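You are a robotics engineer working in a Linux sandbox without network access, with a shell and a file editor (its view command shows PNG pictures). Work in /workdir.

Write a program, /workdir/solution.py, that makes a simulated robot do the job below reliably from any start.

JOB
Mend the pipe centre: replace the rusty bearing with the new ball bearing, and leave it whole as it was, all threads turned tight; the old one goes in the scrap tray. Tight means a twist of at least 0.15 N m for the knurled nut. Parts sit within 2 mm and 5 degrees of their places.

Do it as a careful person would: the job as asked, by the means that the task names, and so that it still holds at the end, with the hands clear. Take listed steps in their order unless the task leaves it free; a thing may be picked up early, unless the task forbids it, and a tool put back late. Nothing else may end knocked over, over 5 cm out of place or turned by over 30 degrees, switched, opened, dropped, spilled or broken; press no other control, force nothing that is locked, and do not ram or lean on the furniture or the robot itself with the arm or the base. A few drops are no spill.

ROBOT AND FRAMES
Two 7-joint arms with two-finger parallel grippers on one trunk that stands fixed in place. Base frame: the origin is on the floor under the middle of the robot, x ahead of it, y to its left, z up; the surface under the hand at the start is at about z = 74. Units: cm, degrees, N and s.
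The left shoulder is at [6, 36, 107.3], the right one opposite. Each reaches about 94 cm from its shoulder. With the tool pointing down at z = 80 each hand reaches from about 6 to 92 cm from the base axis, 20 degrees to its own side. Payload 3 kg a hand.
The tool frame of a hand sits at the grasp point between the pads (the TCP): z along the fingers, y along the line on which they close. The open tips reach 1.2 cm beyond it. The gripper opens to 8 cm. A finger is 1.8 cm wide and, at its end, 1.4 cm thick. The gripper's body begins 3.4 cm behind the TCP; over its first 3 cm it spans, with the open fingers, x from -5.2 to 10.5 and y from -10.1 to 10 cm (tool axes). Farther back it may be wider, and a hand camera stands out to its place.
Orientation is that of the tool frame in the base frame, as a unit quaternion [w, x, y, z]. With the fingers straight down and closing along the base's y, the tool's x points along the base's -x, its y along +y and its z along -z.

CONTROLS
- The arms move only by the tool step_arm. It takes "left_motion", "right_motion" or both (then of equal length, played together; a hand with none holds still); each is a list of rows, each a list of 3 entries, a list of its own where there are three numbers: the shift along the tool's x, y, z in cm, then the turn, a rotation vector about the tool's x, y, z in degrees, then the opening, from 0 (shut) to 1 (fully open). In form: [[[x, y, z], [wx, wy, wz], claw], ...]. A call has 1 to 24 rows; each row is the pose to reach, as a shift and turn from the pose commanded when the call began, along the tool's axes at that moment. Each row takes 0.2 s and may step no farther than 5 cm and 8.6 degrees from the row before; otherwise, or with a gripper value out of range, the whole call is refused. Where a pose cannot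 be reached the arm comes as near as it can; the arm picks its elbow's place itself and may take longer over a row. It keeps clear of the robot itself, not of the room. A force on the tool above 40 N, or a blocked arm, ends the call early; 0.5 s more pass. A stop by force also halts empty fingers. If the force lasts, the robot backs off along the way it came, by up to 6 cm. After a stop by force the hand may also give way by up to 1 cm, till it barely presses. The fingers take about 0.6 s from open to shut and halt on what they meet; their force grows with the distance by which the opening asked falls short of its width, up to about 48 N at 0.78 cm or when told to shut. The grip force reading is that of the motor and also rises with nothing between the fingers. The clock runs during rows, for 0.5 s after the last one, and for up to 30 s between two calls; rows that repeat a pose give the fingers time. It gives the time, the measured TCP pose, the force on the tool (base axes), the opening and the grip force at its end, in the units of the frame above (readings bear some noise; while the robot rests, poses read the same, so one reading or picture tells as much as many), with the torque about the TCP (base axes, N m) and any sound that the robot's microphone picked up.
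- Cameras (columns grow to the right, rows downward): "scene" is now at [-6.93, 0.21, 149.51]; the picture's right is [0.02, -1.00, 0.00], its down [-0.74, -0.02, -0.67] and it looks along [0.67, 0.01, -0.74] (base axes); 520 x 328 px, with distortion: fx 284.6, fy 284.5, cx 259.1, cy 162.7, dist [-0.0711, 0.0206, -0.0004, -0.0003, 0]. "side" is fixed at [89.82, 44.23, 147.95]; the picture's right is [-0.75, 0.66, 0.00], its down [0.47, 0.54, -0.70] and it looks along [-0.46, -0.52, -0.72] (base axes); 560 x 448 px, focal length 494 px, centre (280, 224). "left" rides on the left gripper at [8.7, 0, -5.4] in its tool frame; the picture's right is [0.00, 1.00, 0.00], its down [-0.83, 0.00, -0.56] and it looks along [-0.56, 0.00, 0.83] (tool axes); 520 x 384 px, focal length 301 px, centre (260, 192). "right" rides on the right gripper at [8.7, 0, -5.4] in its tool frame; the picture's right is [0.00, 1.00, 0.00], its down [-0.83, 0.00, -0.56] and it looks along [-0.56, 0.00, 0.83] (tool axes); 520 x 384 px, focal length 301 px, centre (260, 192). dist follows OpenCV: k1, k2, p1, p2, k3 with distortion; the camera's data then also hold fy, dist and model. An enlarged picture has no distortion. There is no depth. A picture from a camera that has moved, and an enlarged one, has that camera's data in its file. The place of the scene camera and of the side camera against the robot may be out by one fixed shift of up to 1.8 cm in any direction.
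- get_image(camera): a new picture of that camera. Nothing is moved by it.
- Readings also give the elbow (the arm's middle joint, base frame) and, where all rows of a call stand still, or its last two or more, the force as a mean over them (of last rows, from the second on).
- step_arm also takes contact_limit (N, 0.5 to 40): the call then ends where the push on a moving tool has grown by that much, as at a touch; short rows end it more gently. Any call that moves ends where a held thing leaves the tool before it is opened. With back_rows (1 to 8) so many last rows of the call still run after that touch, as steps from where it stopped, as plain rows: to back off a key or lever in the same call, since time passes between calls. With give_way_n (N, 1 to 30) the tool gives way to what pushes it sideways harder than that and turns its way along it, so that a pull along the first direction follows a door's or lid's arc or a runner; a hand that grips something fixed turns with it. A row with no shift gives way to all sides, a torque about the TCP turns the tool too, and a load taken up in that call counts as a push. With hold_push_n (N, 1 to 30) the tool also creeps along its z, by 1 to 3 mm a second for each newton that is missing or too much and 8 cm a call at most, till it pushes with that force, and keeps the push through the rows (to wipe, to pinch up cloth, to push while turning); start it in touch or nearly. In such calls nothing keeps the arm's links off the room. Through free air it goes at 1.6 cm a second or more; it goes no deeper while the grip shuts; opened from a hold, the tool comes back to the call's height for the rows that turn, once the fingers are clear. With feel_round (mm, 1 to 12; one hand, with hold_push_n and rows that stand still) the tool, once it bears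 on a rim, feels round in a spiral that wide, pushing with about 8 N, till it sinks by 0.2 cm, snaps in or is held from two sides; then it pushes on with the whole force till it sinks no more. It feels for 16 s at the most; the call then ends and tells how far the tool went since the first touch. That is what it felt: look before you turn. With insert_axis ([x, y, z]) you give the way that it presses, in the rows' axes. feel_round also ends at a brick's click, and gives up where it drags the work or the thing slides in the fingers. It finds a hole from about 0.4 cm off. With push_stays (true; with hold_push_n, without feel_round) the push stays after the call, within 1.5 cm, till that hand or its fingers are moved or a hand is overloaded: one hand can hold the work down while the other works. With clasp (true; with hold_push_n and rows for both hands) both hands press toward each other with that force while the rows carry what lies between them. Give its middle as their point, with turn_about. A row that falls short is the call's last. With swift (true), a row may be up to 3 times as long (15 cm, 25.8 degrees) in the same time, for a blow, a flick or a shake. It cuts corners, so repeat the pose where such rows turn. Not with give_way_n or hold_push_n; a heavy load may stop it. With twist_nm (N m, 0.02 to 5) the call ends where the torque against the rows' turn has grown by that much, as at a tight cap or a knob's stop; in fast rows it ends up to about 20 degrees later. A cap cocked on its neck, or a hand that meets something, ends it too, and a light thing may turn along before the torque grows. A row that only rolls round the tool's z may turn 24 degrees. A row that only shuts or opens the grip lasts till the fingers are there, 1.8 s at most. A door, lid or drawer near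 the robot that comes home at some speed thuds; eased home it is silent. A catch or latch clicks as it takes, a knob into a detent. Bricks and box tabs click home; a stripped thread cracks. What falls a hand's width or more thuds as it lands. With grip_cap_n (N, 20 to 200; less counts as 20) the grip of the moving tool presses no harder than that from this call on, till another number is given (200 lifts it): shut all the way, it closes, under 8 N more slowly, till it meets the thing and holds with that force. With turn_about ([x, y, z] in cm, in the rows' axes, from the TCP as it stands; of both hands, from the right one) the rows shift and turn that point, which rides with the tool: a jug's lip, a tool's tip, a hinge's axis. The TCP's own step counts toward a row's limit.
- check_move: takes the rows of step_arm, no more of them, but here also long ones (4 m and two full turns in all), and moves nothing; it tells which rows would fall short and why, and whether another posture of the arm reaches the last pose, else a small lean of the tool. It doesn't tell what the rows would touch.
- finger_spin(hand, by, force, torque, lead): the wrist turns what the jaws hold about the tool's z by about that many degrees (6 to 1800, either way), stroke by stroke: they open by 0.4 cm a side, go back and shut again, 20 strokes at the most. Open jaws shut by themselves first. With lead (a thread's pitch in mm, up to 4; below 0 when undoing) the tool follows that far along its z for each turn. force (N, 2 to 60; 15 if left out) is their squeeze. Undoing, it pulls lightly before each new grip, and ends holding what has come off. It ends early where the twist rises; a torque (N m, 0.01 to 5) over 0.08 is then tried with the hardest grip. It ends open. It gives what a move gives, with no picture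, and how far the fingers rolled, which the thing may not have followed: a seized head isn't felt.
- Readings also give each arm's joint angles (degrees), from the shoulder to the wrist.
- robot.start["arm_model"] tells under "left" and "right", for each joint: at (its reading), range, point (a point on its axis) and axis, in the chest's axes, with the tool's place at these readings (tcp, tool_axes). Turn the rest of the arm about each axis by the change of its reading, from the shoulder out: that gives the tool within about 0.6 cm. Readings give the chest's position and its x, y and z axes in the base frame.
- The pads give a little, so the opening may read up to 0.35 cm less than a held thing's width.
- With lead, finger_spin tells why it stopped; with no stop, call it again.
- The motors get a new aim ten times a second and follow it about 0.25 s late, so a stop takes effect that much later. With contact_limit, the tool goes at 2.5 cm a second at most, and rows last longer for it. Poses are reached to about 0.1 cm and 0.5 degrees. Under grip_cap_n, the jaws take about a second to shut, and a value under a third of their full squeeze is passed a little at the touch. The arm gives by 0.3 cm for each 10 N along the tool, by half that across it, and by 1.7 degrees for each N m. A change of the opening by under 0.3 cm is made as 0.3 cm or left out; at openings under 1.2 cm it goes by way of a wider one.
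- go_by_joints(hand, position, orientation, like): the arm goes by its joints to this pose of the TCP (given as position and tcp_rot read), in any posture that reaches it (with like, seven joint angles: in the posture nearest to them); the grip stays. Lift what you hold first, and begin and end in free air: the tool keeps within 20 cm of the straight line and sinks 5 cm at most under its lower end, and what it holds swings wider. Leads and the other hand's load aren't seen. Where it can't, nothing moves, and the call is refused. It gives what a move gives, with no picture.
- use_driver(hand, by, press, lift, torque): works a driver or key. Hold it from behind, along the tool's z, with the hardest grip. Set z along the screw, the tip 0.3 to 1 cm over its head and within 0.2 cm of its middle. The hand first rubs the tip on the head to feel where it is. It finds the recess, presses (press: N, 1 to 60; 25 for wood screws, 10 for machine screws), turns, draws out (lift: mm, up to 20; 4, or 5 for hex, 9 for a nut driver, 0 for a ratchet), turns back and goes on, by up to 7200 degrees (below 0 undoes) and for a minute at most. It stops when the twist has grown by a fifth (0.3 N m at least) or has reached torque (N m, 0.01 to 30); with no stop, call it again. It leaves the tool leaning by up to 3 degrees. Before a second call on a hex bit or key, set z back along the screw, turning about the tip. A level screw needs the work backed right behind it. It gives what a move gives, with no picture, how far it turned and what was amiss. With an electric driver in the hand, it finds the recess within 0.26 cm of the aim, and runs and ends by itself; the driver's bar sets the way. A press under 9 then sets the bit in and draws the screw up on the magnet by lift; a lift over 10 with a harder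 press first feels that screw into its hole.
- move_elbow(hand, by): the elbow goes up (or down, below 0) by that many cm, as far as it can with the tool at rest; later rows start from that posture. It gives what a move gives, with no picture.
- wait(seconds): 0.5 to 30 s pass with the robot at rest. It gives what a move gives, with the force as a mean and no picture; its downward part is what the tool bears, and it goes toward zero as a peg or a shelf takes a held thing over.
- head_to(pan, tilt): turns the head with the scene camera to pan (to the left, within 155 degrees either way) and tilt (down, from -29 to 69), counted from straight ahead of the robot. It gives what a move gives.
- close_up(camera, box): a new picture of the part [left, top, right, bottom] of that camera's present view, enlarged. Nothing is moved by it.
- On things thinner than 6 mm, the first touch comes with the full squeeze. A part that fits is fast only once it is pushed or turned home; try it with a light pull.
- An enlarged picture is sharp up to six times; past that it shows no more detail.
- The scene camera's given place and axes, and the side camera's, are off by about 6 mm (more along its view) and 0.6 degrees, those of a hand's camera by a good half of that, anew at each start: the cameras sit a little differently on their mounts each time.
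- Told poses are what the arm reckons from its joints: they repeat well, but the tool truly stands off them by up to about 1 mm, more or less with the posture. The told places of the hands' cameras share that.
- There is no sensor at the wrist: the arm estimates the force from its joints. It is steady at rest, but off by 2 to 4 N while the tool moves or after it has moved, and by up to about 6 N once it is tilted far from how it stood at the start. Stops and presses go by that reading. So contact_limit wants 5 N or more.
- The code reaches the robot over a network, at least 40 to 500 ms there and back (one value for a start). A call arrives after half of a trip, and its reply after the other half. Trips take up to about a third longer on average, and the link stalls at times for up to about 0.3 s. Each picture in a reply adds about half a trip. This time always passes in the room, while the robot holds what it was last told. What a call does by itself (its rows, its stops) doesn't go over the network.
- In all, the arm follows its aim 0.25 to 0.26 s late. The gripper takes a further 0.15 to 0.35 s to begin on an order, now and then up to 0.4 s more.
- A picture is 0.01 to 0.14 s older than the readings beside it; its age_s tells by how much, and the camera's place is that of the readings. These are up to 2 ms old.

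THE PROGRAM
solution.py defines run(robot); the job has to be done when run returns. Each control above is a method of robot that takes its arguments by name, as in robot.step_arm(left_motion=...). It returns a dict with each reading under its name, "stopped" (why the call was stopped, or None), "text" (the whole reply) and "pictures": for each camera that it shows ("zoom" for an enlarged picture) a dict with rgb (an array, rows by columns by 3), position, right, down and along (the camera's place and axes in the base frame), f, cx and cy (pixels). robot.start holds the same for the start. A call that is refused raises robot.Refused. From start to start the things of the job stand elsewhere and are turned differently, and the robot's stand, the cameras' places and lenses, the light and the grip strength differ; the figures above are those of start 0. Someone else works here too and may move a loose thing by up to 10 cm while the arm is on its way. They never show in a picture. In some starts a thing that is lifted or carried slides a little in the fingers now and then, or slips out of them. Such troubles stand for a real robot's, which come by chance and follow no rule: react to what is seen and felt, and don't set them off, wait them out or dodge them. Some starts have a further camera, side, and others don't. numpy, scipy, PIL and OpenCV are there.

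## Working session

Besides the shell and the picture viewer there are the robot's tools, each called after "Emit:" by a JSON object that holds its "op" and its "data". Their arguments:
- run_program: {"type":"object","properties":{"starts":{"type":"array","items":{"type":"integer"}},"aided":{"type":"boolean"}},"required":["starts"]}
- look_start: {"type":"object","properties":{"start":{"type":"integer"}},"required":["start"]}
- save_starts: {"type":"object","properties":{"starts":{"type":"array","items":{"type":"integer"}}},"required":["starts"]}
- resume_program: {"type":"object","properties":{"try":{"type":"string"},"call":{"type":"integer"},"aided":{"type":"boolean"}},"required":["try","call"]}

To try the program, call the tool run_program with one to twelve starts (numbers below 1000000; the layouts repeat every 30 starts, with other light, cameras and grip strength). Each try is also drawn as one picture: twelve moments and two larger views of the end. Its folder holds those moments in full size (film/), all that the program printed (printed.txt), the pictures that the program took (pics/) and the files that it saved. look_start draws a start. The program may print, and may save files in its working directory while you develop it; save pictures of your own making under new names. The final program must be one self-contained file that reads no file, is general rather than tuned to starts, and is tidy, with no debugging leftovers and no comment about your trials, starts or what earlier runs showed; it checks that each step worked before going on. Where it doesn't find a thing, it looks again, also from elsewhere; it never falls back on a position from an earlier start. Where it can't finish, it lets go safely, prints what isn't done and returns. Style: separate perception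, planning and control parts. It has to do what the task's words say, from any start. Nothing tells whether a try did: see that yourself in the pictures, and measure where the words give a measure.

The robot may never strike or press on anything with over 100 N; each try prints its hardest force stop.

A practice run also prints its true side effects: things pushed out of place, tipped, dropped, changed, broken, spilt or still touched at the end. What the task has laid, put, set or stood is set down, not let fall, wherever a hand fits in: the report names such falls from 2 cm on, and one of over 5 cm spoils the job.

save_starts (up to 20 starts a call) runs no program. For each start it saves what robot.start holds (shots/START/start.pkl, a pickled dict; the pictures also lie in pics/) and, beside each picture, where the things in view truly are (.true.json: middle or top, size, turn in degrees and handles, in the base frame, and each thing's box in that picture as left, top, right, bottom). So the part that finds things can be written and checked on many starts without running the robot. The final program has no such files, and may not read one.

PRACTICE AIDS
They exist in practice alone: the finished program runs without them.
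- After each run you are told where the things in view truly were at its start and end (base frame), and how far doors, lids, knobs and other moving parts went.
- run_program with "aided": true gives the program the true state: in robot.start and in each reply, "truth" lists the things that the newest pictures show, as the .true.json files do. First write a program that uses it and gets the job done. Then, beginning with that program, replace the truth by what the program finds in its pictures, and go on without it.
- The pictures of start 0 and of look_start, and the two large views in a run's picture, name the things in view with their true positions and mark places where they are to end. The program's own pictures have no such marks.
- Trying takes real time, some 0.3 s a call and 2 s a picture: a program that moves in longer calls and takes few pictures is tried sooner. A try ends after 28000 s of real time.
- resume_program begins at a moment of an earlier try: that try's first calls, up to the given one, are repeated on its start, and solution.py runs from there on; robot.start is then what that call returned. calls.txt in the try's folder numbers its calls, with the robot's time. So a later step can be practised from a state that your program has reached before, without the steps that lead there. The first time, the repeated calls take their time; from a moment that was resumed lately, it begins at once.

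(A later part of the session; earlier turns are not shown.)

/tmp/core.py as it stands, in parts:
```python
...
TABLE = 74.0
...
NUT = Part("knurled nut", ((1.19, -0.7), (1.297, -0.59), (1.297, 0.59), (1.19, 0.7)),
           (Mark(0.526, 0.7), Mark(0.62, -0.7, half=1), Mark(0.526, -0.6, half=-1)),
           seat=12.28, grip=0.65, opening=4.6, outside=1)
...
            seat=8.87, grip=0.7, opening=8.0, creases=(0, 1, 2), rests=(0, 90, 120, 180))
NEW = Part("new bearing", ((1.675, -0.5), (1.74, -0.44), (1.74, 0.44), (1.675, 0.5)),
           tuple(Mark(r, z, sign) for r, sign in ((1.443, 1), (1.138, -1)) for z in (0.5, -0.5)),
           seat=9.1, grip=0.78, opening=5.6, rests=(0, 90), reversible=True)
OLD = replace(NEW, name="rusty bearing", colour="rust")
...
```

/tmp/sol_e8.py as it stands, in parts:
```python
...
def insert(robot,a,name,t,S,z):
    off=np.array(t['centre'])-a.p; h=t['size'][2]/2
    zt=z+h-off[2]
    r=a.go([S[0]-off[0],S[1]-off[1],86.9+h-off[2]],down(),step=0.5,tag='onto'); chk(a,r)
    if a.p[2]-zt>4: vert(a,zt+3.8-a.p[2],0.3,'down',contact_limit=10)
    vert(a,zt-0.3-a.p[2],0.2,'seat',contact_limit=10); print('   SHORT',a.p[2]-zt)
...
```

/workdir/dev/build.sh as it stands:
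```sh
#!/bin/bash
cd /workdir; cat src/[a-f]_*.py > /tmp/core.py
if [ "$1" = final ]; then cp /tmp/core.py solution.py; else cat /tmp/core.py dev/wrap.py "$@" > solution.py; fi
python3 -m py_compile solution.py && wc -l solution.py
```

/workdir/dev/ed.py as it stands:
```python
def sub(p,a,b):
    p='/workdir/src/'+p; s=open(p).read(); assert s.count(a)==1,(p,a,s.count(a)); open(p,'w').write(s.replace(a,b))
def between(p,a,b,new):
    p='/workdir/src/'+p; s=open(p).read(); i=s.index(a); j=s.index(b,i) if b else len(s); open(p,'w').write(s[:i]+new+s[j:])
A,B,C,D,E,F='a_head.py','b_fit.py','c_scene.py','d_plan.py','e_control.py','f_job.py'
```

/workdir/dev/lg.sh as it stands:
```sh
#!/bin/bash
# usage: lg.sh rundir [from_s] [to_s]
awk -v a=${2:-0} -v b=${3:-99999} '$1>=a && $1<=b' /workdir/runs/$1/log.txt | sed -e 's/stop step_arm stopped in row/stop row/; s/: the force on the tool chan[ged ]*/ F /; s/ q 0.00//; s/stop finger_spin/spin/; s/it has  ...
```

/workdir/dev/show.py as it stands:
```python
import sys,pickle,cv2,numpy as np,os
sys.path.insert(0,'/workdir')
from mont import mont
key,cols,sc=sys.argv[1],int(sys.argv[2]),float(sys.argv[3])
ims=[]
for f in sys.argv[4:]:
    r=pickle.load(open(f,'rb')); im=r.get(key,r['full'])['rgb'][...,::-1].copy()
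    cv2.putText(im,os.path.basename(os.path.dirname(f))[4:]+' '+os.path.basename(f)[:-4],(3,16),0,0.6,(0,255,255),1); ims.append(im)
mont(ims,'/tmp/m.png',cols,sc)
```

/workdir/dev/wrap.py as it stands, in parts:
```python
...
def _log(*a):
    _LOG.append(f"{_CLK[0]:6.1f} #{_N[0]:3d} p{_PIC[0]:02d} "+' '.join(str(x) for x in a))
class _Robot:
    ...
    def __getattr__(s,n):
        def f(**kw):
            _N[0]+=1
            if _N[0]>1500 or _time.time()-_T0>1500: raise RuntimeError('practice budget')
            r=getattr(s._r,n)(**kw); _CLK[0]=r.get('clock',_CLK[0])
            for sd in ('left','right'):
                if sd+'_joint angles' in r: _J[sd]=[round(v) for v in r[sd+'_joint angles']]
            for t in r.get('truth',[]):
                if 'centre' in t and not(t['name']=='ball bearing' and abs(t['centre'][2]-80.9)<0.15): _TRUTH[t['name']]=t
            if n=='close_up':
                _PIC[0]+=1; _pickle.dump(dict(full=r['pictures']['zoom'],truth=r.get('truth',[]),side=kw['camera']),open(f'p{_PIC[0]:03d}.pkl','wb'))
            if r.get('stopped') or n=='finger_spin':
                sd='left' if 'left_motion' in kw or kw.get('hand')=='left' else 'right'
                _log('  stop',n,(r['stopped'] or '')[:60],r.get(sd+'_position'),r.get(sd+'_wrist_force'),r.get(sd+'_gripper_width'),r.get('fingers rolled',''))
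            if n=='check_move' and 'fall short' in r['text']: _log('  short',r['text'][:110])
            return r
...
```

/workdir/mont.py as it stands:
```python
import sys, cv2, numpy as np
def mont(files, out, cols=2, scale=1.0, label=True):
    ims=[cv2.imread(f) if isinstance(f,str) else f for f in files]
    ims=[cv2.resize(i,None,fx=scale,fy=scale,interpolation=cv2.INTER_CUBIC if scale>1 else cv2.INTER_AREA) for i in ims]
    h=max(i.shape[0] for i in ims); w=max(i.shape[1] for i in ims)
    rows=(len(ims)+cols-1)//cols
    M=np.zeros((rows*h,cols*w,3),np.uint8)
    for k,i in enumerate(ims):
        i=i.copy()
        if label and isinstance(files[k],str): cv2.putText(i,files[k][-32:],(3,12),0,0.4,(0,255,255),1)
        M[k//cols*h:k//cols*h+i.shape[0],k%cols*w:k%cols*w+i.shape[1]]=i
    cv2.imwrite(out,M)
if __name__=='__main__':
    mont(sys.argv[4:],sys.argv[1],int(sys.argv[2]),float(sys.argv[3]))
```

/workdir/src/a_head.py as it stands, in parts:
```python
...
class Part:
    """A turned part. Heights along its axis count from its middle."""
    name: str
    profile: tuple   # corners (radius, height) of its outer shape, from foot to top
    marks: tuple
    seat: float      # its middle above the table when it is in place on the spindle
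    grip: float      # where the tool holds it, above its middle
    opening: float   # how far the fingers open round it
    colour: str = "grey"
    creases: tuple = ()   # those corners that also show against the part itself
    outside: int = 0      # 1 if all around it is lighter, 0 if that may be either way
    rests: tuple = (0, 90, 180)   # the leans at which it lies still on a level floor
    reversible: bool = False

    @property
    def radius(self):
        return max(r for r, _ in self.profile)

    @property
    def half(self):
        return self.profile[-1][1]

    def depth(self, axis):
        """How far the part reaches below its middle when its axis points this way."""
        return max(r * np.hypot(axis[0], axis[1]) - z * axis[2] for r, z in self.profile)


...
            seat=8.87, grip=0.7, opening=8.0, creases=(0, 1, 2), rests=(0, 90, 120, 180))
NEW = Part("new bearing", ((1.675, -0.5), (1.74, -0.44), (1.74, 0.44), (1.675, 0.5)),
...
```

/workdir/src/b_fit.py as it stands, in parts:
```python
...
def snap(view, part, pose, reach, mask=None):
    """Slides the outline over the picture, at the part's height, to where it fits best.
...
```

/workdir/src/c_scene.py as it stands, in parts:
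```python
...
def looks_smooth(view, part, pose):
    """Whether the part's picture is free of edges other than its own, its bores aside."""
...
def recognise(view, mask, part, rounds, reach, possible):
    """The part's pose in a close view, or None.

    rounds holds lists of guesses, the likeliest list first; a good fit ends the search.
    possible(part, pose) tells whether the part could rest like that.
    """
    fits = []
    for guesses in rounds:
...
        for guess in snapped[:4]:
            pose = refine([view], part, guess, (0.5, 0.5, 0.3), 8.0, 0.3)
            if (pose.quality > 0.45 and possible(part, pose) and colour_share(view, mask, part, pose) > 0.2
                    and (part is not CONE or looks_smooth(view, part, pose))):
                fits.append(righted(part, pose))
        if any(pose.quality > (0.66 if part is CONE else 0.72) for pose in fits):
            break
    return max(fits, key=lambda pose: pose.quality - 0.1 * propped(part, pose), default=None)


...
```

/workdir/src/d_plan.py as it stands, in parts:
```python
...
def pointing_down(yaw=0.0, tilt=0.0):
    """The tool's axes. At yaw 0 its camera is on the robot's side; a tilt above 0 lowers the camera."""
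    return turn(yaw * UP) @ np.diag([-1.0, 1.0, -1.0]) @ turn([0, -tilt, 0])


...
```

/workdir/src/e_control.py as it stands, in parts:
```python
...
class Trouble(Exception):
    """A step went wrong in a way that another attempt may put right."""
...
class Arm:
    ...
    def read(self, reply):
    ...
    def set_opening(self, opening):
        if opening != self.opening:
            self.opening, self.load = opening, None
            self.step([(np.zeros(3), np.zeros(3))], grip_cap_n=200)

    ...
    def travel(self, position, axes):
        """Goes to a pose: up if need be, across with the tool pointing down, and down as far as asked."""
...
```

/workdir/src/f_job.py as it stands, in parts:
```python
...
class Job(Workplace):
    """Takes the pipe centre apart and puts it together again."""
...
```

```bash
cd /workdir; cat > /tmp/e.py <<'E'
exec(open('/workdir/dev/ed.py').read())
sub(C,'''        snapped = sorted((snap(view, part, guess, reach, mask) for guess in guesses), key=lambda p: -p.quality)
        for guess in snapped[:4]:''','''        snapped = [snap(view, part, guess, reach, None if part.mirrors else mask) for guess in guesses]
        for guess in sorted(snapped, key=lambda pose: -pose.quality)[:4]:''')
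sub(A,"    reversible: bool = False\n","    reversible: bool = False\n    mirrors: bool = False   # whether it is polished, and so takes on the colours round it\n")
sub(A,"rests=(0, 90, 120, 180))","rests=(0, 90, 120, 180), mirrors=True)")
sub(C,"(part is not CONE or looks_smooth(view, part, pose))","(not part.mirrors or looks_smooth(view, part, pose))")
sub(C,"(0.66 if part is CONE else 0.72)","(0.66 if part.mirrors else 0.72)")
E
python3 /tmp/e.py; python3 dev/reg.py '0[12][01289]_*' cone tilted | grep -v '^ok'
cat > dev/probe.py <<'E'

import fcntl as _f
def _mode():
    with open('/tmp/modes.txt','r+') as f:
        _f.flock(f,_f.LOCK_EX); l=f.read().split('\n'); f.seek(0); f.truncate(); f.write('\n'.join(l[1:])); print('MODE',l[0]); return l[0].split()
def _run(robot,_r=_run):
    """provokes drops: 'nut:2:dx,dy,dz,tilt' lets go of the nut after its 2nd pick, at this offset from the spindle's foot"""
    plan={}
    for w in _mode():
        n,k,v=w.split(':'); plan[n,int(k)]=[float(x) for x in v.split(',')]
    count={}; old=Job.take
    def take(s,arm,part):
        old(s,arm,part)
        n={NUT:'nut',CONE:'cone',NEW:'new',OLD:'old'}[part]; count[n]=count.get(n,0)+1
        if (n,count[n]) in plan:
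            dx,dy,dz,tilt=plan[n,count[n]]
            arm.travel(np.array([*(s.bench.spindle+[dx,dy]),TABLE+dz]),pointing_down(0,tilt))
            arm.set_opening(8.0); robot.wait(seconds=1.5); _log('PROVOKED',n)
            raise Trouble(f'(provoked) the {part.name} fell')
    Job.take=take
    _r(robot)
E
printf 'nut:1:0,2.5,16,0 cone:2:-3,0,18.5,0 new:1:0.9,0,16,0\nnut:2:-3,3,16,20 old:1:0,4,16,0 new:1:-4,-1,16,20\ncone:1:1,3,18.5,0 nut:2:0.8,0,16,0 new:1:0,0.4,16,15\nold:1:3,1,16,20 cone:2:0,1.5,18.5,0 nut:1:-1.5,0,16,-30\nnut:2:0,0.2,16,0 new:1:0,-5.5,16,0 cone:2:-6,-5,18.5,25\nnut:1:4,0,16,0 old:1:-1.2,0,16,0 cone:1:4,-2,18.5,0\n' > /tmp/modes.txt; sed -i 's/>1500 or _time.time()-_T0>1500/>1500 or _time.time()-_T0>1800/' dev/wrap.py; dev/build.sh dev/probe.py
```

```text
BAD 018_start14:51 [37.93  7.67 77.18] 22 q0.55 ([39.5, 7.8, 76.5], 120) 13.2
BAD 021_start8:49 [42.41 -9.16 76.75] 135 q0.59 ([40.6, -9.1, 76.6], 180) 13.7
35 looks 2 bad; q pct [0.46 0.49 0.69]
1699 solution.py
```

Emit:
{"op": "run_program", "data": {"starts": [30,32,37,40,42,44], "aided": true}}

```text
start 30: the program ran to its end; ended at 964 s after 278 calls; force stops 0; side effects: none; picture: runs/023_start30/film.png
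truly, at the start (base frame, cm): ball bearing middle [63.5, -29.0, 76.5], turned -91.0 degrees; cone head middle [57.0, -5.0, 82.8], turned -90.0 degrees; knurled nut middle [57.0, -5.0, 86.3], turned -90.0 degrees; scrap top [55.0, 20.0, 74.4], turned -87.0 degrees; scrap tray middle [55.0, 20.0, 75.4], turned -87.0 degrees; leaflet middle [82.9, -1.8, 87.3], turned -86.0 degrees; bearing carton middle [63.5, -29.0, 75.0], turned -97.0 degrees
truly, at the end (base frame, cm): ball bearing middle [57.0, -5.0, 83.1], turned 31.0 degrees; cone head middle [57.0, -5.1, 82.8], turned -91.0 degrees; knurled nut middle [57.0, -5.0, 86.3], turned -62.0 degrees; rusty bearing middle [55.2, 19.9, 74.9], turned -90.0 degrees; scrap top [55.0, 20.1, 74.4], turned -87.0 degrees; bearing carton middle [63.5, -29.0, 75.0], turned -97.0 degrees; scrap tray middle [55.0, 20.1, 75.4], turned -87.0 degrees
MODE nut:2:0,0.2,16,0 new:1:0,-5.5,16,0 cone:2:-6,-5,18.5,25
Trying again: (provoked) the new bearing fell.
Trying again: the cone head slipped out of the fingers.
Trying again: (provoked) the knurled nut fell.
The pipe centre is mended and its nut is tight; the rusty bearing lies in the scrap tray.
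calls 278 pics 59 real 403 ['wist 0.41']

start 32: the program ran to its end; ended at 455 s after 139 calls; force stops 0; side effects: none; picture: runs/023_start32/film.png
truly, at the start (base frame, cm): ball bearing middle [43.5, -4.4, 76.5], turned -90.0 degrees; cone head middle [57.0, 5.0, 82.8], turned -90.0 degrees; knurled nut middle [57.0, 5.0, 86.3], turned -90.0 degrees; scrap top [55.0, 30.0, 74.4], turned -87.0 degrees; scrap tray middle [55.0, 30.0, 75.4], turned -87.0 degrees; leaflet middle [78.8, 12.8, 87.3], turned -92.0 degrees; bearing carton middle [43.5, -4.4, 75.0], turned -96.0 degrees
truly, at the end (base frame, cm): ball bearing middle [43.5, -4.4, 76.5], turned -90.0 degrees; cone head middle [57.0, 5.0, 82.8], turned -90.0 degrees; knurled nut middle [67.3, 5.1, 74.7], turned 91.0 degrees; scrap top [55.0, 30.0, 74.4], turned -87.0 degrees; scrap tray middle [55.0, 30.0, 75.4], turned -87.0 degrees
MODE nut:1:4,0,16,0 old:1:-1.2,0,16,0 cone:1:4,-2,18.5,0
Trying again: (provoked) the knurled nut fell.
Trying again: the right hand finds no free way there.
Trying again: the right hand finds no free way there.
Trying again: the right hand finds no free way there.
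Trying again: the right hand finds no free way there.
Trying again: the right hand finds no free way there.
Trying again: the right hand finds no free way there.
Trying again: the right hand finds no free way there.
Trying again: the right hand finds no free way there.
Trying again: the right hand finds no free way there.
Trying again: the right hand finds no free way there.
Trying again: the right hand finds no free way there.
Trying again: the right hand finds no free way there.
Trying again: the right hand finds no free way there.
Trying again: the right hand finds no free way there.
Trying again: the right hand finds no free way there.
Stopped: the right hand finds no free way there. Not done: take the nut off; take the cone head off; put the rusty bearing in the scrap tray; fit the new bearing; put the cone head back; screw the nut on tight; check the scrap tray; take the hands clear.
calls 139 pics 34 real 197 []

start 37: the program ran to its end; ended at 1151 s after 399 calls; force stops 0; side effects: none; picture: runs/023_start37/film.png
truly, at the start (base frame, cm): ball bearing middle [60.6, -20.9, 76.5], turned -102.0 degrees; cone head middle [62.0, 0.0, 82.8], turned -90.0 degrees; knurled nut middle [62.0, 0.0, 86.3], turned -90.0 degrees; scrap top [60.0, 25.0, 74.4], turned -87.0 degrees; scrap tray middle [60.0, 25.0, 75.4], turned -87.0 degrees; bearing carton middle [60.6, -20.9, 75.0], turned -108.0 degrees
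truly, at the end (base frame, cm): ball bearing middle [62.0, 0.0, 80.9], turned -89.0 degrees; ball bearing middle [62.0, 0.0, 83.2], turned -94.0 degrees; cone head middle [62.0, 1.0, 85.5], turned -92.0 degrees; knurled nut middle [42.1, -4.0, 74.7], turned 78.0 degrees; rusty bearing middle [60.6, 25.4, 74.9], turned 104.0 degrees; scrap top [60.0, 25.0, 74.4], turned -87.0 degrees; scrap tray middle [60.0, 25.0, 75.4], turned -87.0 degrees; bearing carton middle [60.6, -20.9, 75.0], turned -108.0 degrees
MODE old:1:3,1,16,20 cone:2:0,1.5,18.5,0 nut:1:-1.5,0,16,-30
Trying again: (provoked) the knurled nut fell.
Trying again: (provoked) the rusty bearing fell.
Trying again: (provoked) the cone head fell.
Stopped: the cone head is nowhere to be seen. Not done: put the cone head back; screw the nut on tight; check the scrap tray; take the hands clear.
calls 399 pics 80 real 772 []

start 40: the program ran to its end; ended at 906 s after 352 calls; force stops 0; side effects: none; picture: runs/023_start40/film.png
truly, at the start (base frame, cm): ball bearing middle [45.2, -22.4, 76.5], turned -122.0 degrees; cone head middle [57.0, 0.0, 82.8], turned -90.0 degrees; knurled nut middle [57.0, 0.0, 86.3], turned -90.0 degrees; scrap top [55.0, 25.0, 74.4], turned -87.0 degrees; scrap tray middle [55.0, 25.0, 75.4], turned -87.0 degrees; leaflet middle [76.9, -9.7, 87.3], turned -78.0 degrees; lid middle [92.0, -50.0, 89.3], turned -90.0 degrees; bearing carton middle [45.2, -22.4, 75.0], turned -128.0 degrees
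truly, at the end (base frame, cm): ball bearing middle [57.0, 0.0, 80.9], turned -90.0 degrees; spacer sleeve middle [57.0, 0.0, 82.0], turned -90.0 degrees; ball bearing middle [62.7, -1.4, 74.5], turned -56.0 degrees; cone head middle [47.0, -2.0, 76.7], turned -90.0 degrees; knurled nut middle [38.8, -2.0, 74.7], turned 42.0 degrees; rusty bearing middle [54.9, 25.6, 74.9], turned -90.0 degrees; scrap top [55.0, 25.2, 74.4], turned -87.0 degrees; bearing carton middle [45.2, -22.4, 75.0], turned -128.0 degrees; scrap tray middle [55.0, 25.2, 75.4], turned -87.0 degrees
MODE nut:1:0,2.5,16,0 cone:2:-3,0,18.5,0 new:1:0.9,0,16,0
Trying again: (provoked) the knurled nut fell.
Trying again: (provoked) the new bearing fell.
Trying again: the right hand finds no free way there.
Trying again: the right hand finds no free way there.
Trying again: the right hand finds no free way there.
Trying again: the right hand finds no free way there.
Trying again: the right hand finds no free way there.
Trying again: the right hand finds no free way there.
Trying again: the right hand finds no free way there.
Trying again: the right hand finds no free way there.
Trying again: the right hand finds no free way there.
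Trying again: the right hand finds no free way there.
Trying again: the right hand finds no free way there.
Trying again: the right hand finds no free way there.
Trying again: the right hand finds no free way there.
Trying again: the right hand finds no free way there.
Trying again: the right hand finds no free way there.
Stopped: the right hand finds no free way there. Not done: fit the new bearing; put the cone head back; screw the nut on tight; check the scrap tray; take the hands clear.
calls 352 pics 69 real 497 []

start 42: the program ran to its end; ended at 503 s after 165 calls; force stops 0; side effects: none; picture: runs/023_start42/film.png
truly, at the start (base frame, cm): ball bearing middle [71.1, -20.8, 76.5], turned -114.0 degrees; cone head middle [62.0, -10.0, 82.8], turned -90.0 degrees; knurled nut middle [62.0, -10.0, 86.3], turned -90.0 degrees; scrap top [60.0, 15.0, 74.4], turned -87.0 degrees; scrap tray middle [60.0, 15.0, 75.4], turned -87.0 degrees; bearing carton middle [71.1, -20.8, 75.0], turned -120.0 degrees
truly, at the end (base frame, cm): ball bearing middle [62.0, -10.0, 80.9], turned -90.0 degrees; spacer sleeve middle [62.0, -10.0, 82.0], turned -90.0 degrees; ball bearing middle [71.1, -20.8, 76.5], turned -114.0 degrees; cone head middle [76.4, 2.8, 76.4], turned -22.0 degrees; knurled nut middle [46.0, -14.0, 74.7], turned -105.0 degrees; rusty bearing middle [62.0, -10.0, 83.1], turned -90.0 degrees; scrap top [59.8, 16.2, 74.4], turned -80.0 degrees; scrap tray middle [59.8, 16.2, 75.4], turned -80.0 degrees
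MODE cone:1:1,3,18.5,0 nut:2:0.8,0,16,0 new:1:0,0.4,16,15
Trying again: (provoked) the cone head fell.
Trying again: the left hand finds no free way there.
Trying again: the left hand finds no free way there.
Trying again: the left hand finds no free way there.
Trying again: the left hand finds no free way there.
Trying again: the left hand finds no free way there.
Trying again: the left hand finds no free way there.
Trying again: the left hand finds no free way there.
Trying again: the left hand finds no free way there.
Trying again: the left hand finds no free way there.
Trying again: the left hand finds no free way there.
Trying again: the left hand finds no free way there.
Trying again: the left hand finds no free way there.
Trying again: the left hand finds no free way there.
Trying again: the left hand finds no free way there.
Trying again: the left hand finds no free way there.
Stopped: the left hand finds no free way there. Not done: take the cone head off; put the rusty bearing in the scrap tray; fit the new bearing; put the cone head back; screw the nut on tight; check the scrap tray; take the hands clear.
calls 165 pics 39 real 235 []

start 44: the program ran to its end; ended at 992 s after 339 calls; force stops 0; side effects: none; picture: runs/023_start44/film.png
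truly, at the start (base frame, cm): ball bearing middle [44.2, -20.4, 76.5], turned -88.0 degrees; cone head middle [57.0, -10.0, 82.8], turned -90.0 degrees; knurled nut middle [57.0, -10.0, 86.3], turned -90.0 degrees; scrap top [55.0, 15.0, 74.4], turned -87.0 degrees; scrap tray middle [55.0, 15.0, 75.4], turned -87.0 degrees; bearing carton middle [44.2, -20.4, 75.0], turned -94.0 degrees
truly, at the end (base frame, cm): ball bearing middle [57.0, -10.0, 83.1], turned -104.0 degrees; cone head middle [57.0, -10.0, 82.8], turned -90.0 degrees; knurled nut middle [57.0, -10.0, 86.3], turned 171.0 degrees; rusty bearing middle [55.0, 15.0, 74.9], turned -165.0 degrees; scrap top [55.0, 15.0, 74.4], turned -87.0 degrees; bearing carton middle [44.2, -20.4, 75.0], turned -94.0 degrees; scrap tray middle [55.0, 15.0, 75.4], turned -87.0 degrees
MODE nut:2:-3,3,16,20 old:1:0,4,16,0 new:1:-4,-1,16,20
Trying again: (provoked) the rusty bearing fell.
Trying again: (provoked) the new bearing fell.
Trying again: (provoked) the knurled nut fell.
The pipe centre is mended and its nut is tight; the rusty bearing lies in the scrap tray.
calls 339 pics 68 real 438 ['wist 0.37']
```

```bash
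cd /workdir; for s in 32 40 42 37; do echo == $s; grep survey runs/023_start$s/log.txt | cut -c18-200; W=170 dev/lg.sh 023_start$s | tail -7; done; ls runs/023_start32/film | tail -3; python3 - <<'E'
import cv2,sys,glob
sys.path.insert(0,'/workdir')
from mont import mont
ims=[]
for s in (32,40,42,37):
    im=cv2.imread(f'/workdir/runs/023_start{s}/film.png'); print(im.shape)
E
rm -f /tmp/m.png; python3 dev/show.py full 4 0.75 /workdir/runs/023_start32/p0{18,34}.pkl /workdir/runs/023_start40/p069.pkl /workdir/runs/023_start42/p0{22,39}.pkl /workdir/runs/023_start37/p0{56,58,80}.pkl
```

```text
== 32
urvey {'navy': (array([57.  ,  5.08]), 0), 'red': (array([55.03, 30.01]), 4), 'azure': (array([43.62, -4.4 ]), -97)} leaflet 12.0
 423.8 #127 p32 take !! the right hand finds no free way there
 435.7 #132 p33 look r nut [67.28 5.24 74.7 ] lean 180.0 q 0.80 true [67.3, 5.1, 74.7] 180 
 435.7 #132 p33 first_reachable !! the right hand finds no free way there
 435.7 #132 p33 take !! the right hand finds no free way there
 447.6 #137 p34 look r nut [67.3 5.18 74.7 ] lean 180.0 q 0.80 true [67.3, 5.1, 74.7] 180 
 447.6 #137 p34 first_reachable !! the right hand finds no free way there
 447.6 #137 p34 take !! the right hand finds no free way there
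== 40
urvey {'navy': (array([56.9 , -0.01]), 0), 'red': (array([54.91, 24.57]), 3), 'azure': (array([ 44.87, -22.14]), -37)} leaflet 8.0
 853.8 #337 p67 take !! the right hand finds no free way there
 871.5 #342 p68 look r new [62.65 -1.4 74.5 ] lean 0.0 q 0.71 true [62.7, -1.4, 74.5] 180 
 871.5 #342 p68 first_reachable !! the right hand finds no free way there
 871.5 #342 p68 take !! the right hand finds no free way there
 890.8 #348 p69 look r new [62.64 -1.3 74.5 ] lean 0.0 q 0.68 true [62.7, -1.4, 74.5] 180 
 890.8 #348 p69 first_reachable !! the right hand finds no free way there
 890.8 #348 p69 take !! the right hand finds no free way there
== 42
urvey {'navy': (array([ 62.  , -10.05]), 0), 'red': (array([60.01, 15.04]), 4), 'azure': (array([ 71.31, -20.84]), -31)} leaflet 18.5
 472.6 #152 p37 take !! the left hand finds no free way there
 483.8 #157 p38 look l cone [76.35 2.61 76.49] lean 90.0 q 0.78 true [76.4, 2.8, 76.4] 90 
 483.8 #157 p38 first_reachable !! the left hand finds no free way there
 483.8 #157 p38 take !! the left hand finds no free way there
 496.1 #163 p39 look l cone [76.3 2.6 76.49] lean 90.0 q 0.74 true [76.4, 2.8, 76.4] 90 
 496.1 #163 p39 first_reachable !! the left hand finds no free way there
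 496.1 #163 p39 take !! the left hand finds no free way there
== 37
urvey {'navy': (array([62.06, -0.02]), 0), 'red': (array([60.37, 25.15]), 3), 'azure': (array([ 60.37, -21.11]), -18)} leaflet 19.8
1042.9 #382 p76 look r cone None true [62.0, 1.0, 85.5] 26 guess [66.19 11.74 76.65]
1058.7 #385 p77 look r cone None true [62.0, 1.0, 85.5] 26 guess [63.73 3.2 76.65]
1089.3 #387 p77 first_reachable !! the left hand finds no free way there
1093.9 #390 p78 look r cone None true [62.0, 1.0, 85.5] 26 guess [60.49 -4.89 76.65]
1119.3 #393 p79 look r cone None true [62.0, 1.0, 85.5] 26 guess [64.49 5.75 80.95]
1142.9 #396 p80 look r cone None true [62.0, 1.0, 85.5] 26 guess [62.06 -0.02 82.87]
1142.9 #396 p80 search !! the cone is nowhere to be seen
09_364s.png
10_431s.png
11_455s.png
(1000, 1280, 3)
(1000, 1280, 3)
(1000, 1280, 3)
(1000, 1280, 3)
```

View /tmp/m.png

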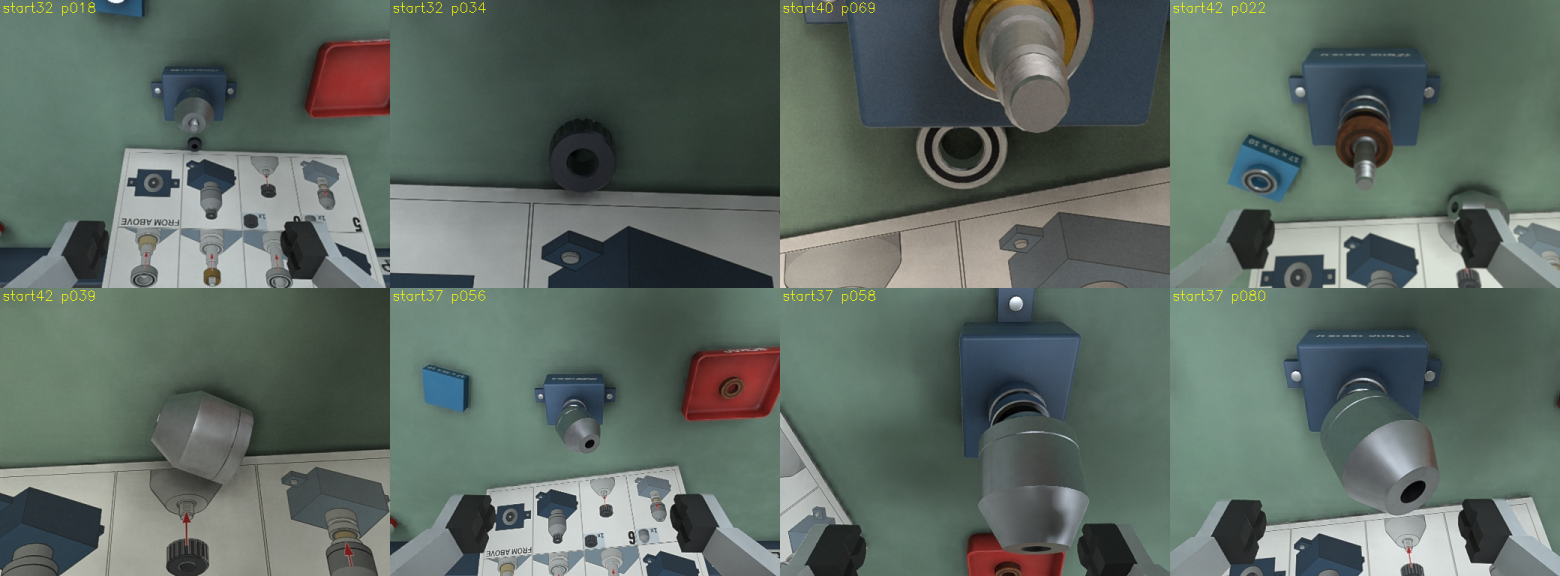

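```bash
cd /workdir; ls; wc -l src/*.py; cat dev/build.sh; cat src/a_head.py src/b_fit.py
```

```text
__pycache__
dev
mont.py
pics
runs
shots
solution.py
src
start0
  140 src/a_head.py
  228 src/b_fit.py
  221 src/c_scene.py
  319 src/d_plan.py
  248 src/e_control.py
  468 src/f_job.py
 1624 total
#!/bin/bash
cd /workdir; cat src/[a-f]_*.py > /tmp/core.py
if [ "$1" = final ]; then cp /tmp/core.py solution.py; else cat /tmp/core.py dev/wrap.py "$@" > solution.py; fi
python3 -m py_compile solution.py && wc -l solution.py
"""Mends the pipe centre: swaps its rusty bearing for the new one and closes it again.

Lengths are in cm, angles in degrees, and places in the robot's base frame.
"""
from contextlib import suppress
from dataclasses import dataclass, field, replace
from itertools import product

import cv2
import numpy as np
from scipy.optimize import least_squares, minimize
from scipy.spatial.transform import Rotation

# ---------------------------------------------------------------------------
# The things of the job
# ---------------------------------------------------------------------------

UP = np.array([0.0, 0.0, 1.0])
TABLE = 74.0


@dataclass(frozen=True)
class Mark:
    """A circle on a face of a part."""
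    radius: float
    height: float
    sign: int = 1    # 1 if it is lighter outside, else -1
    half: int = 0    # 1 if only its half nearer to the eye shows, -1 if only the other


@dataclass(frozen=True)
class Part:
    """A turned part. Heights along its axis count from its middle."""
    name: str
    profile: tuple   # corners (radius, height) of its outer shape, from foot to top
    marks: tuple
    seat: float      # its middle above the table when it is in place on the spindle
    grip: float      # where the tool holds it, above its middle
    opening: float   # how far the fingers open round it
    colour: str = "grey"
    creases: tuple = ()   # those corners that also show against the part itself
    outside: int = 0      # 1 if all around it is lighter, 0 if that may be either way
    rests: tuple = (0, 90, 180)   # the leans at which it lies still on a level floor
    reversible: bool = False
    mirrors: bool = False   # whether it is polished, and so takes on the colours round it

    @property
    def radius(self):
        return max(r for r, _ in self.profile)

    @property
    def half(self):
        return self.profile[-1][1]

    def depth(self, axis):
        """How far the part reaches below its middle when its axis points this way."""
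        return max(r * np.hypot(axis[0], axis[1]) - z * axis[2] for r, z in self.profile)


# The nut takes the thread only with its countersunk face down.
NUT = Part("knurled nut", ((1.19, -0.7), (1.297, -0.59), (1.297, 0.59), (1.19, 0.7)),
           (Mark(0.526, 0.7), Mark(0.62, -0.7, half=1), Mark(0.526, -0.6, half=-1)),
           seat=12.28, grip=0.65, opening=4.6, outside=1)
CONE = Part("cone head", ((2.49, -2.65), (2.49, 0.7), (1.367, 2.65)), (Mark(0.638, 2.65), Mark(1.82, -2.65)),
            seat=8.87, grip=0.7, opening=8.0, creases=(0, 1, 2), rests=(0, 90, 120, 180), mirrors=True)
NEW = Part("new bearing", ((1.675, -0.5), (1.74, -0.44), (1.74, 0.44), (1.675, 0.5)),
           tuple(Mark(r, z, sign) for r, sign in ((1.443, 1), (1.138, -1)) for z in (0.5, -0.5)),
           seat=9.1, grip=0.78, opening=5.6, rests=(0, 90), reversible=True)
OLD = replace(NEW, name="rusty bearing", colour="rust")


@dataclass
class Pose:
    """Where a part is: its middle, and its axis from foot to top."""
    centre: np.ndarray
    axis: np.ndarray = field(default_factory=UP.copy)
    quality: float = 0.0

    @property
    def lean(self):
        return float(np.degrees(np.arccos(np.clip(self.axis[2], -1, 1))))

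    @property
    def heading(self):
        return float(np.degrees(np.arctan2(self.axis[1], self.axis[0])))

    @property
    def overturned(self):
        return replace(self, axis=-self.axis)


@dataclass
class Box:
    """The holder, the tray or the carton, standing on the table."""
    colour: str
    size: tuple
    floor: float     # how high above the table a part lies on it or in it
    centre: np.ndarray = None
    yaw: float = 0.0

    def points(self, local):
        """Places given from the middle of the box's foot, in the base frame."""
        return np.asarray(local, float) @ turn(self.yaw * UP).T + [*self.centre, TABLE]

    def corners(self):
        return self.points(np.array([[x, y, z] for x in (-0.5, 0.5) for y in (-0.5, 0.5)
                                     for z in (0, 1)]) * self.size)

    def distance(self, place):
        """How far a place lies outside the box's footprint; below 0 inside it."""
        local = (np.asarray(place)[..., :2] - self.centre) @ turn(self.yaw * UP)[:2, :2]
        return np.max(np.abs(local) - np.array(self.size[:2]) / 2, axis=-1)


HOLDER = Box("navy", (7.0, 9.0, 4.3), 4.3)
TRAY = Box("red", (11.0, 14.0, 2.8), 0.4)
CARTON = Box("azure", (6.0, 6.0, 2.0), 2.0)
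FLOORS = (TABLE, TABLE + TRAY.floor, TABLE + CARTON.floor, TABLE + HOLDER.floor)


def unit(v):
    return v / np.maximum(np.linalg.norm(v, axis=-1, keepdims=True), 1e-9)


def turn(vector):
    """The rotation matrix of a rotation vector in degrees."""
    return Rotation.from_rotvec(np.asarray(vector, float), degrees=True).as_matrix()


def leaning(lean, heading):
    """A direction that leans from the vertical toward a heading."""
    return turn(heading * UP) @ turn([0, lean, 0]) @ UP


def frame_round(axis):
    """Three axes, as columns, of which the last is the given one."""
    first = unit(np.cross([0.0, 1.0, 0.0] if abs(axis[1]) < 0.8 else [1.0, 0.0, 0.0], axis))
    return np.column_stack([first, np.cross(axis, first), axis])


# ---------------------------------------------------------------------------
# Perception: pictures, and the outlines of parts fitted to them
# ---------------------------------------------------------------------------

class View:
    """An undistorted picture and its camera, corrected by the error of the camera's mount."""

    def __init__(self, picture, mount=np.zeros(6)):
        self.rgb = cv2.GaussianBlur(picture["rgb"].astype(np.float32), (0, 0), 1.0)
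        self.told_eye = np.array(picture["position"], float)
        self.told_axes = np.column_stack([picture[k] for k in ("right", "down", "along")])
        self.focal = float(picture["f"])
        self.middle = np.array([picture["cx"], picture["cy"]], float)
        self.size = np.array(self.rgb.shape[1::-1])
        self.remount(mount)

    def remount(self, mount):
        self.eye = self.told_eye + self.told_axes @ mount[:3]
        self.axes = self.told_axes @ turn(mount[3:])

    def project(self, points):
        local = (np.asarray(points, float) - self.eye) @ self.axes
        return self.middle + self.focal * local[..., :2] / np.maximum(local[..., 2:], 0.5)

    def on_level(self, pixels, z):
        """The points at height z that these pixels show."""
        flat = (np.asarray(pixels, float) - self.middle) / self.focal
        rays = flat @ self.axes[:, :2].T + self.axes[:, 2]
        return self.eye + rays * (z - self.eye[2]) / np.minimum(rays[..., 2:], -0.02)

    def scale(self, point):
        """Pixels to the cm at a point."""
        return self.focal / max((point - self.eye) @ self.axes[:, 2], 0.5)

    def shows(self, pixels, margin=2):
        return np.all((pixels > margin) & (pixels < self.size - 1 - margin), axis=-1)

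    def sample(self, pixels, image=None):
        """Values at a two-dimensional array of pixels."""
        return cv2.remap(self.rgb if image is None else image, pixels.astype(np.float32), None,
                         cv2.INTER_LINEAR, borderMode=cv2.BORDER_REPLICATE)


def outline(part, pose, view, spacing=0.15):
    """The part's edges that a view shows.

    Gives their points in the part's own axes, their normals in the picture, and
    the sign of the step in brightness along each normal (0 where it is unknown).
    """
    frame = frame_round(pose.axis)
    eye = (view.eye - pose.centre) @ frame
    corners = np.array(part.profile)
    sides = np.diff(corners, axis=0)
    faces = np.vstack([[0, -1], unit(np.column_stack([sides[:, 1], -sides[:, 0]])), [0, 1]])
    pieces = []

    def circle(radius, height):
        angles = np.linspace(0, 2 * np.pi, int(2 * np.pi * radius / spacing) + 6, endpoint=False)
        radial = np.column_stack([np.cos(angles), np.sin(angles), 0 * angles])
        return radial, radius * radial + height * UP

    def add(points, tangents, outward, sign, keep):
        pieces.append([a[keep] for a in (points, tangents, outward, np.full(len(points), sign))])

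    for index, (radius, height) in enumerate(corners):
        radial, points = circle(radius, height)
        below, above = (n[0] * radial + n[1] * UP for n in faces[index:index + 2])
        lit = [np.sum(n * (eye - points), axis=1) > 0 for n in (below, above)]
        add(points, np.cross(UP, radial), below + above, part.outside, lit[0] != lit[1])
        if index in part.creases:
            add(points, np.cross(UP, radial), below + above, 0, lit[0] & lit[1])
    for mark in part.marks:
        radial, points = circle(mark.radius, mark.height)
        facing = np.sign(mark.height) * unit(eye - points)[:, 2] > 0.2
        add(points, np.cross(UP, radial), radial, mark.sign, facing & (mark.half * (radial @ eye) >= 0))
    for (radius, height), side, normal in zip(corners, sides, faces[1:]):
        cosine = (radius + normal[1] / normal[0] * (height - eye[2])) / max(np.hypot(*eye[:2]), 1e-6)
        steps = np.linspace(0, 1, int(np.hypot(*side) / spacing) + 2)[1:-1, None]
        for way in (1, -1) if abs(cosine) < 0.95 else ():
            angle = np.arctan2(eye[1], eye[0]) + way * np.arccos(cosine)
            radial = np.array([np.cos(angle), np.sin(angle), 0])
            along = side[0] * radial + side[1] * UP
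            points = radius * radial + height * UP + steps * along
            add(points, along + 0 * points, radial + 0 * points, part.outside, slice(None))

    points, tangents, outward, signs = (np.concatenate(column) for column in zip(*pieces))
    across = np.cross(tangents, points - eye)
    across *= np.sign(np.sum(across * outward, axis=1, keepdims=True))
    normals = unit(across @ frame.T @ view.axes[:, :2])
    keep = view.shows(view.project(pose.centre + points @ frame.T))
    return points[keep], normals[keep], signs[keep]


def placed(points, pose):
    return pose.centre + points @ frame_round(pose.axis).T


def body(part, pose, shrink=0.0):
    """Points all round a part, drawn in toward its middle by shrink."""
    angles = np.linspace(0, 2 * np.pi, 24, endpoint=False)
    return placed(np.array([[(r - shrink) * np.cos(a), (r - shrink) * np.sin(a), z - np.clip(z, -shrink, shrink)]
                            for r, z in part.profile for a in angles]), pose)


def edge_step(inner, outer, signs):
    """How clearly colours step from inner to outer in the expected way."""
    change = outer - inner
    return np.where(signs == 0, np.sqrt(np.mean(change ** 2, axis=-1)), signs * change.mean(axis=-1))


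def snap(view, part, pose, reach, mask=None):
    """Slides the outline over the picture, at the part's height, to where it fits best.

    With a mask of the part's colour, it also counts how much of that lies within the outline.
    """
    points, normals, signs = outline(part, pose, view, spacing=0.3)
    if len(points) < 12:
        return replace(pose, quality=0.0)
    scale = view.scale(pose.centre)
    gap = max(1.5, 0.08 * scale)
    span = np.arange(-np.floor(reach * scale / gap), np.floor(reach * scale / gap) + 1) * gap
    shifts = np.stack(np.meshgrid(span, span), axis=-1).reshape(-1, 1, 2)
    pixels = view.project(placed(points, pose)) + shifts
    inner, outer, before, after = (view.sample(pixels + way * gap * direction)
                                   for direction in (normals, normals[:, ::-1] * [1, -1]) for way in (-1, 1))
    steps = edge_step(inner, outer, signs) - edge_step(before, after, 0)
    scores = np.clip(steps / (np.mean(inner + outer, axis=-1) + 20) / 0.12, -1, 1).mean(axis=1)
    if mask is not None:
        scores += 0.7 * view.sample(pixels - 2 * gap * normals, mask.astype(np.float32)).mean(axis=1)
    best = np.argmax(scores)
    centre = view.on_level(view.project(pose.centre) + shifts[best, 0], pose.centre[2])
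    return Pose(centre, pose.axis, float(scores[best]))


def match(view, part, pose, reach):
    """Looks for the picture's edges within reach pixels of the outline.

    Gives the outline's points and normals, the edges found, and which of them are clear.
    """
    points, normals, signs = outline(part, pose, view)
    if len(points) == 0:
        return points, normals, normals, np.zeros(0, bool)
    pixels = view.project(placed(points, pose))
    offsets = np.arange(-np.ceil(reach) - 2, np.ceil(reach) + 3)
    strips = pixels[:, None] + offsets[:, None] * normals[:, None]
    along = normals[:, None, ::-1] * [1, -1]
    colours = sum(view.sample(strips + k * along) for k in (-2, 0, 2)) / 3
    steps = edge_step(colours[:, :-2], colours[:, 2:], signs[:, None])
    peaks = (steps[:, 1:-1] >= steps[:, :-2]) & (steps[:, 1:-1] >= steps[:, 2:])
    nearness = np.exp(-(offsets[2:-2] / reach) ** 2)
    best = np.argmax(peaks * np.sqrt(np.maximum(steps[:, 1:-1], 0)) * nearness, axis=1)
    rows = np.arange(len(best))
    before, peak, after = (steps[rows, best + k] for k in range(3))
    fine = np.clip(0.5 * (after - before) / np.maximum(2 * peak - before - after, 1e-6), -0.5, 0.5)
    edges = pixels + (offsets[best + 2] + fine)[:, None] * normals
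    clear = peaks[rows, best] & (peak > 1.5 + 0.025 * colours[rows, best + 2].mean(axis=-1))
    return points, normals, edges, clear


def fit(views, part, arrange, spread, reach=0.25):
    """Finds the unknowns for which the part's outline lies on the edges in all views.

    arrange(unknowns) gives the part's pose; spread tells how large each unknown may be.
    Gives the unknowns and the share of the outline that is borne out.
    """
    spread = np.asarray(spread, float)
    unknowns = np.zeros(len(spread))

    def misses(pose, matches):
        return np.concatenate([np.sum((view.project(placed(points, pose)) - edges) * normals, axis=1)
                               for view, (points, normals, edges, _) in zip(views, matches)])

    for share in (1.0, 0.6, 0.3, 0.15, 0.0):
        pose = arrange(unknowns)
        reaches = [max(2.0, share * reach * view.scale(pose.centre)) for view in views]
        matches = [match(view, part, pose, r) for view, r in zip(views, reaches)]
        clear = np.concatenate([m[3] for m in matches])
        if clear.sum() < 10:
            return unknowns, 0.0

        def residuals(scaled, noise=0.25 * max(reaches)):
            miss = misses(arrange(scaled * spread), matches)[clear] / noise
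            return np.concatenate([0.4 * np.sign(miss) * np.sqrt(np.log1p(miss ** 2)), scaled])

        unknowns = least_squares(residuals, unknowns / spread, max_nfev=12).x * spread
    return unknowns, float(np.mean(clear & (np.abs(misses(arrange(unknowns), matches)) < 1.3)))


def refine(views, part, guess, shift=(1.0, 1.0, 0.01), lean=0.01, reach=0.25):
    """The pose near a guess that fits the views; shift and lean tell how far it may differ."""
    frame = frame_round(guess.axis)

    def arrange(unknowns):
        return Pose(guess.centre + unknowns[:3], turn(frame[:, :2] @ unknowns[3:]) @ guess.axis)

    unknowns, quality = fit(views, part, arrange, [*shift, lean, lean], reach)
    return replace(arrange(unknowns), quality=quality)


def sighting(view, part, guess):
    """Where an upright part seems to be in a view whose camera may be well off, in the camera's axes."""
    guesses = [replace(guess, centre=guess.centre + step * view.axes[:, 2]) for step in np.arange(-1.8, 2, 0.6)]
    snapped = sorted((snap(view, part, pose, 1.3) for pose in guesses), key=lambda pose: -pose.quality)
    seen = max((refine([view], part, pose, (1.0, 1.0, 0.5)) for pose in snapped[:3]), key=lambda p: p.quality)
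    return (seen.centre - view.eye) @ view.axes


def calibrate(views, part, guess):
    """Finds a hand camera's mount error, and the place of an upright part seen from all round."""
    seen = [sighting(view, part, guess) for view in views]
    spread = np.array([0.25, 0.25, 0.6, 0.3, 0.3, 0.3, 2.0, 2.0])

    def arrange(unknowns):
        for view in views:
            view.remount(unknowns[:6])
        return Pose(guess.centre + [*unknowns[6:], 0])

    def residuals(scaled):
        centre = arrange(scaled * spread).centre
        local = [(centre - view.eye) @ view.axes for view in views]
        return np.concatenate([(a - b * [a[2] / b[2], a[2] / b[2], 1]) / (0.04, 0.04, 0.15)
                               for a, b in zip(local, seen)] + [scaled])

    rough = least_squares(residuals, np.zeros(8), loss="soft_l1").x * spread
    step, quality = fit(views, part, lambda step: arrange(rough + step), spread, 0.15)
    return (rough + step)[:6], replace(arrange(rough + step), quality=quality)
```

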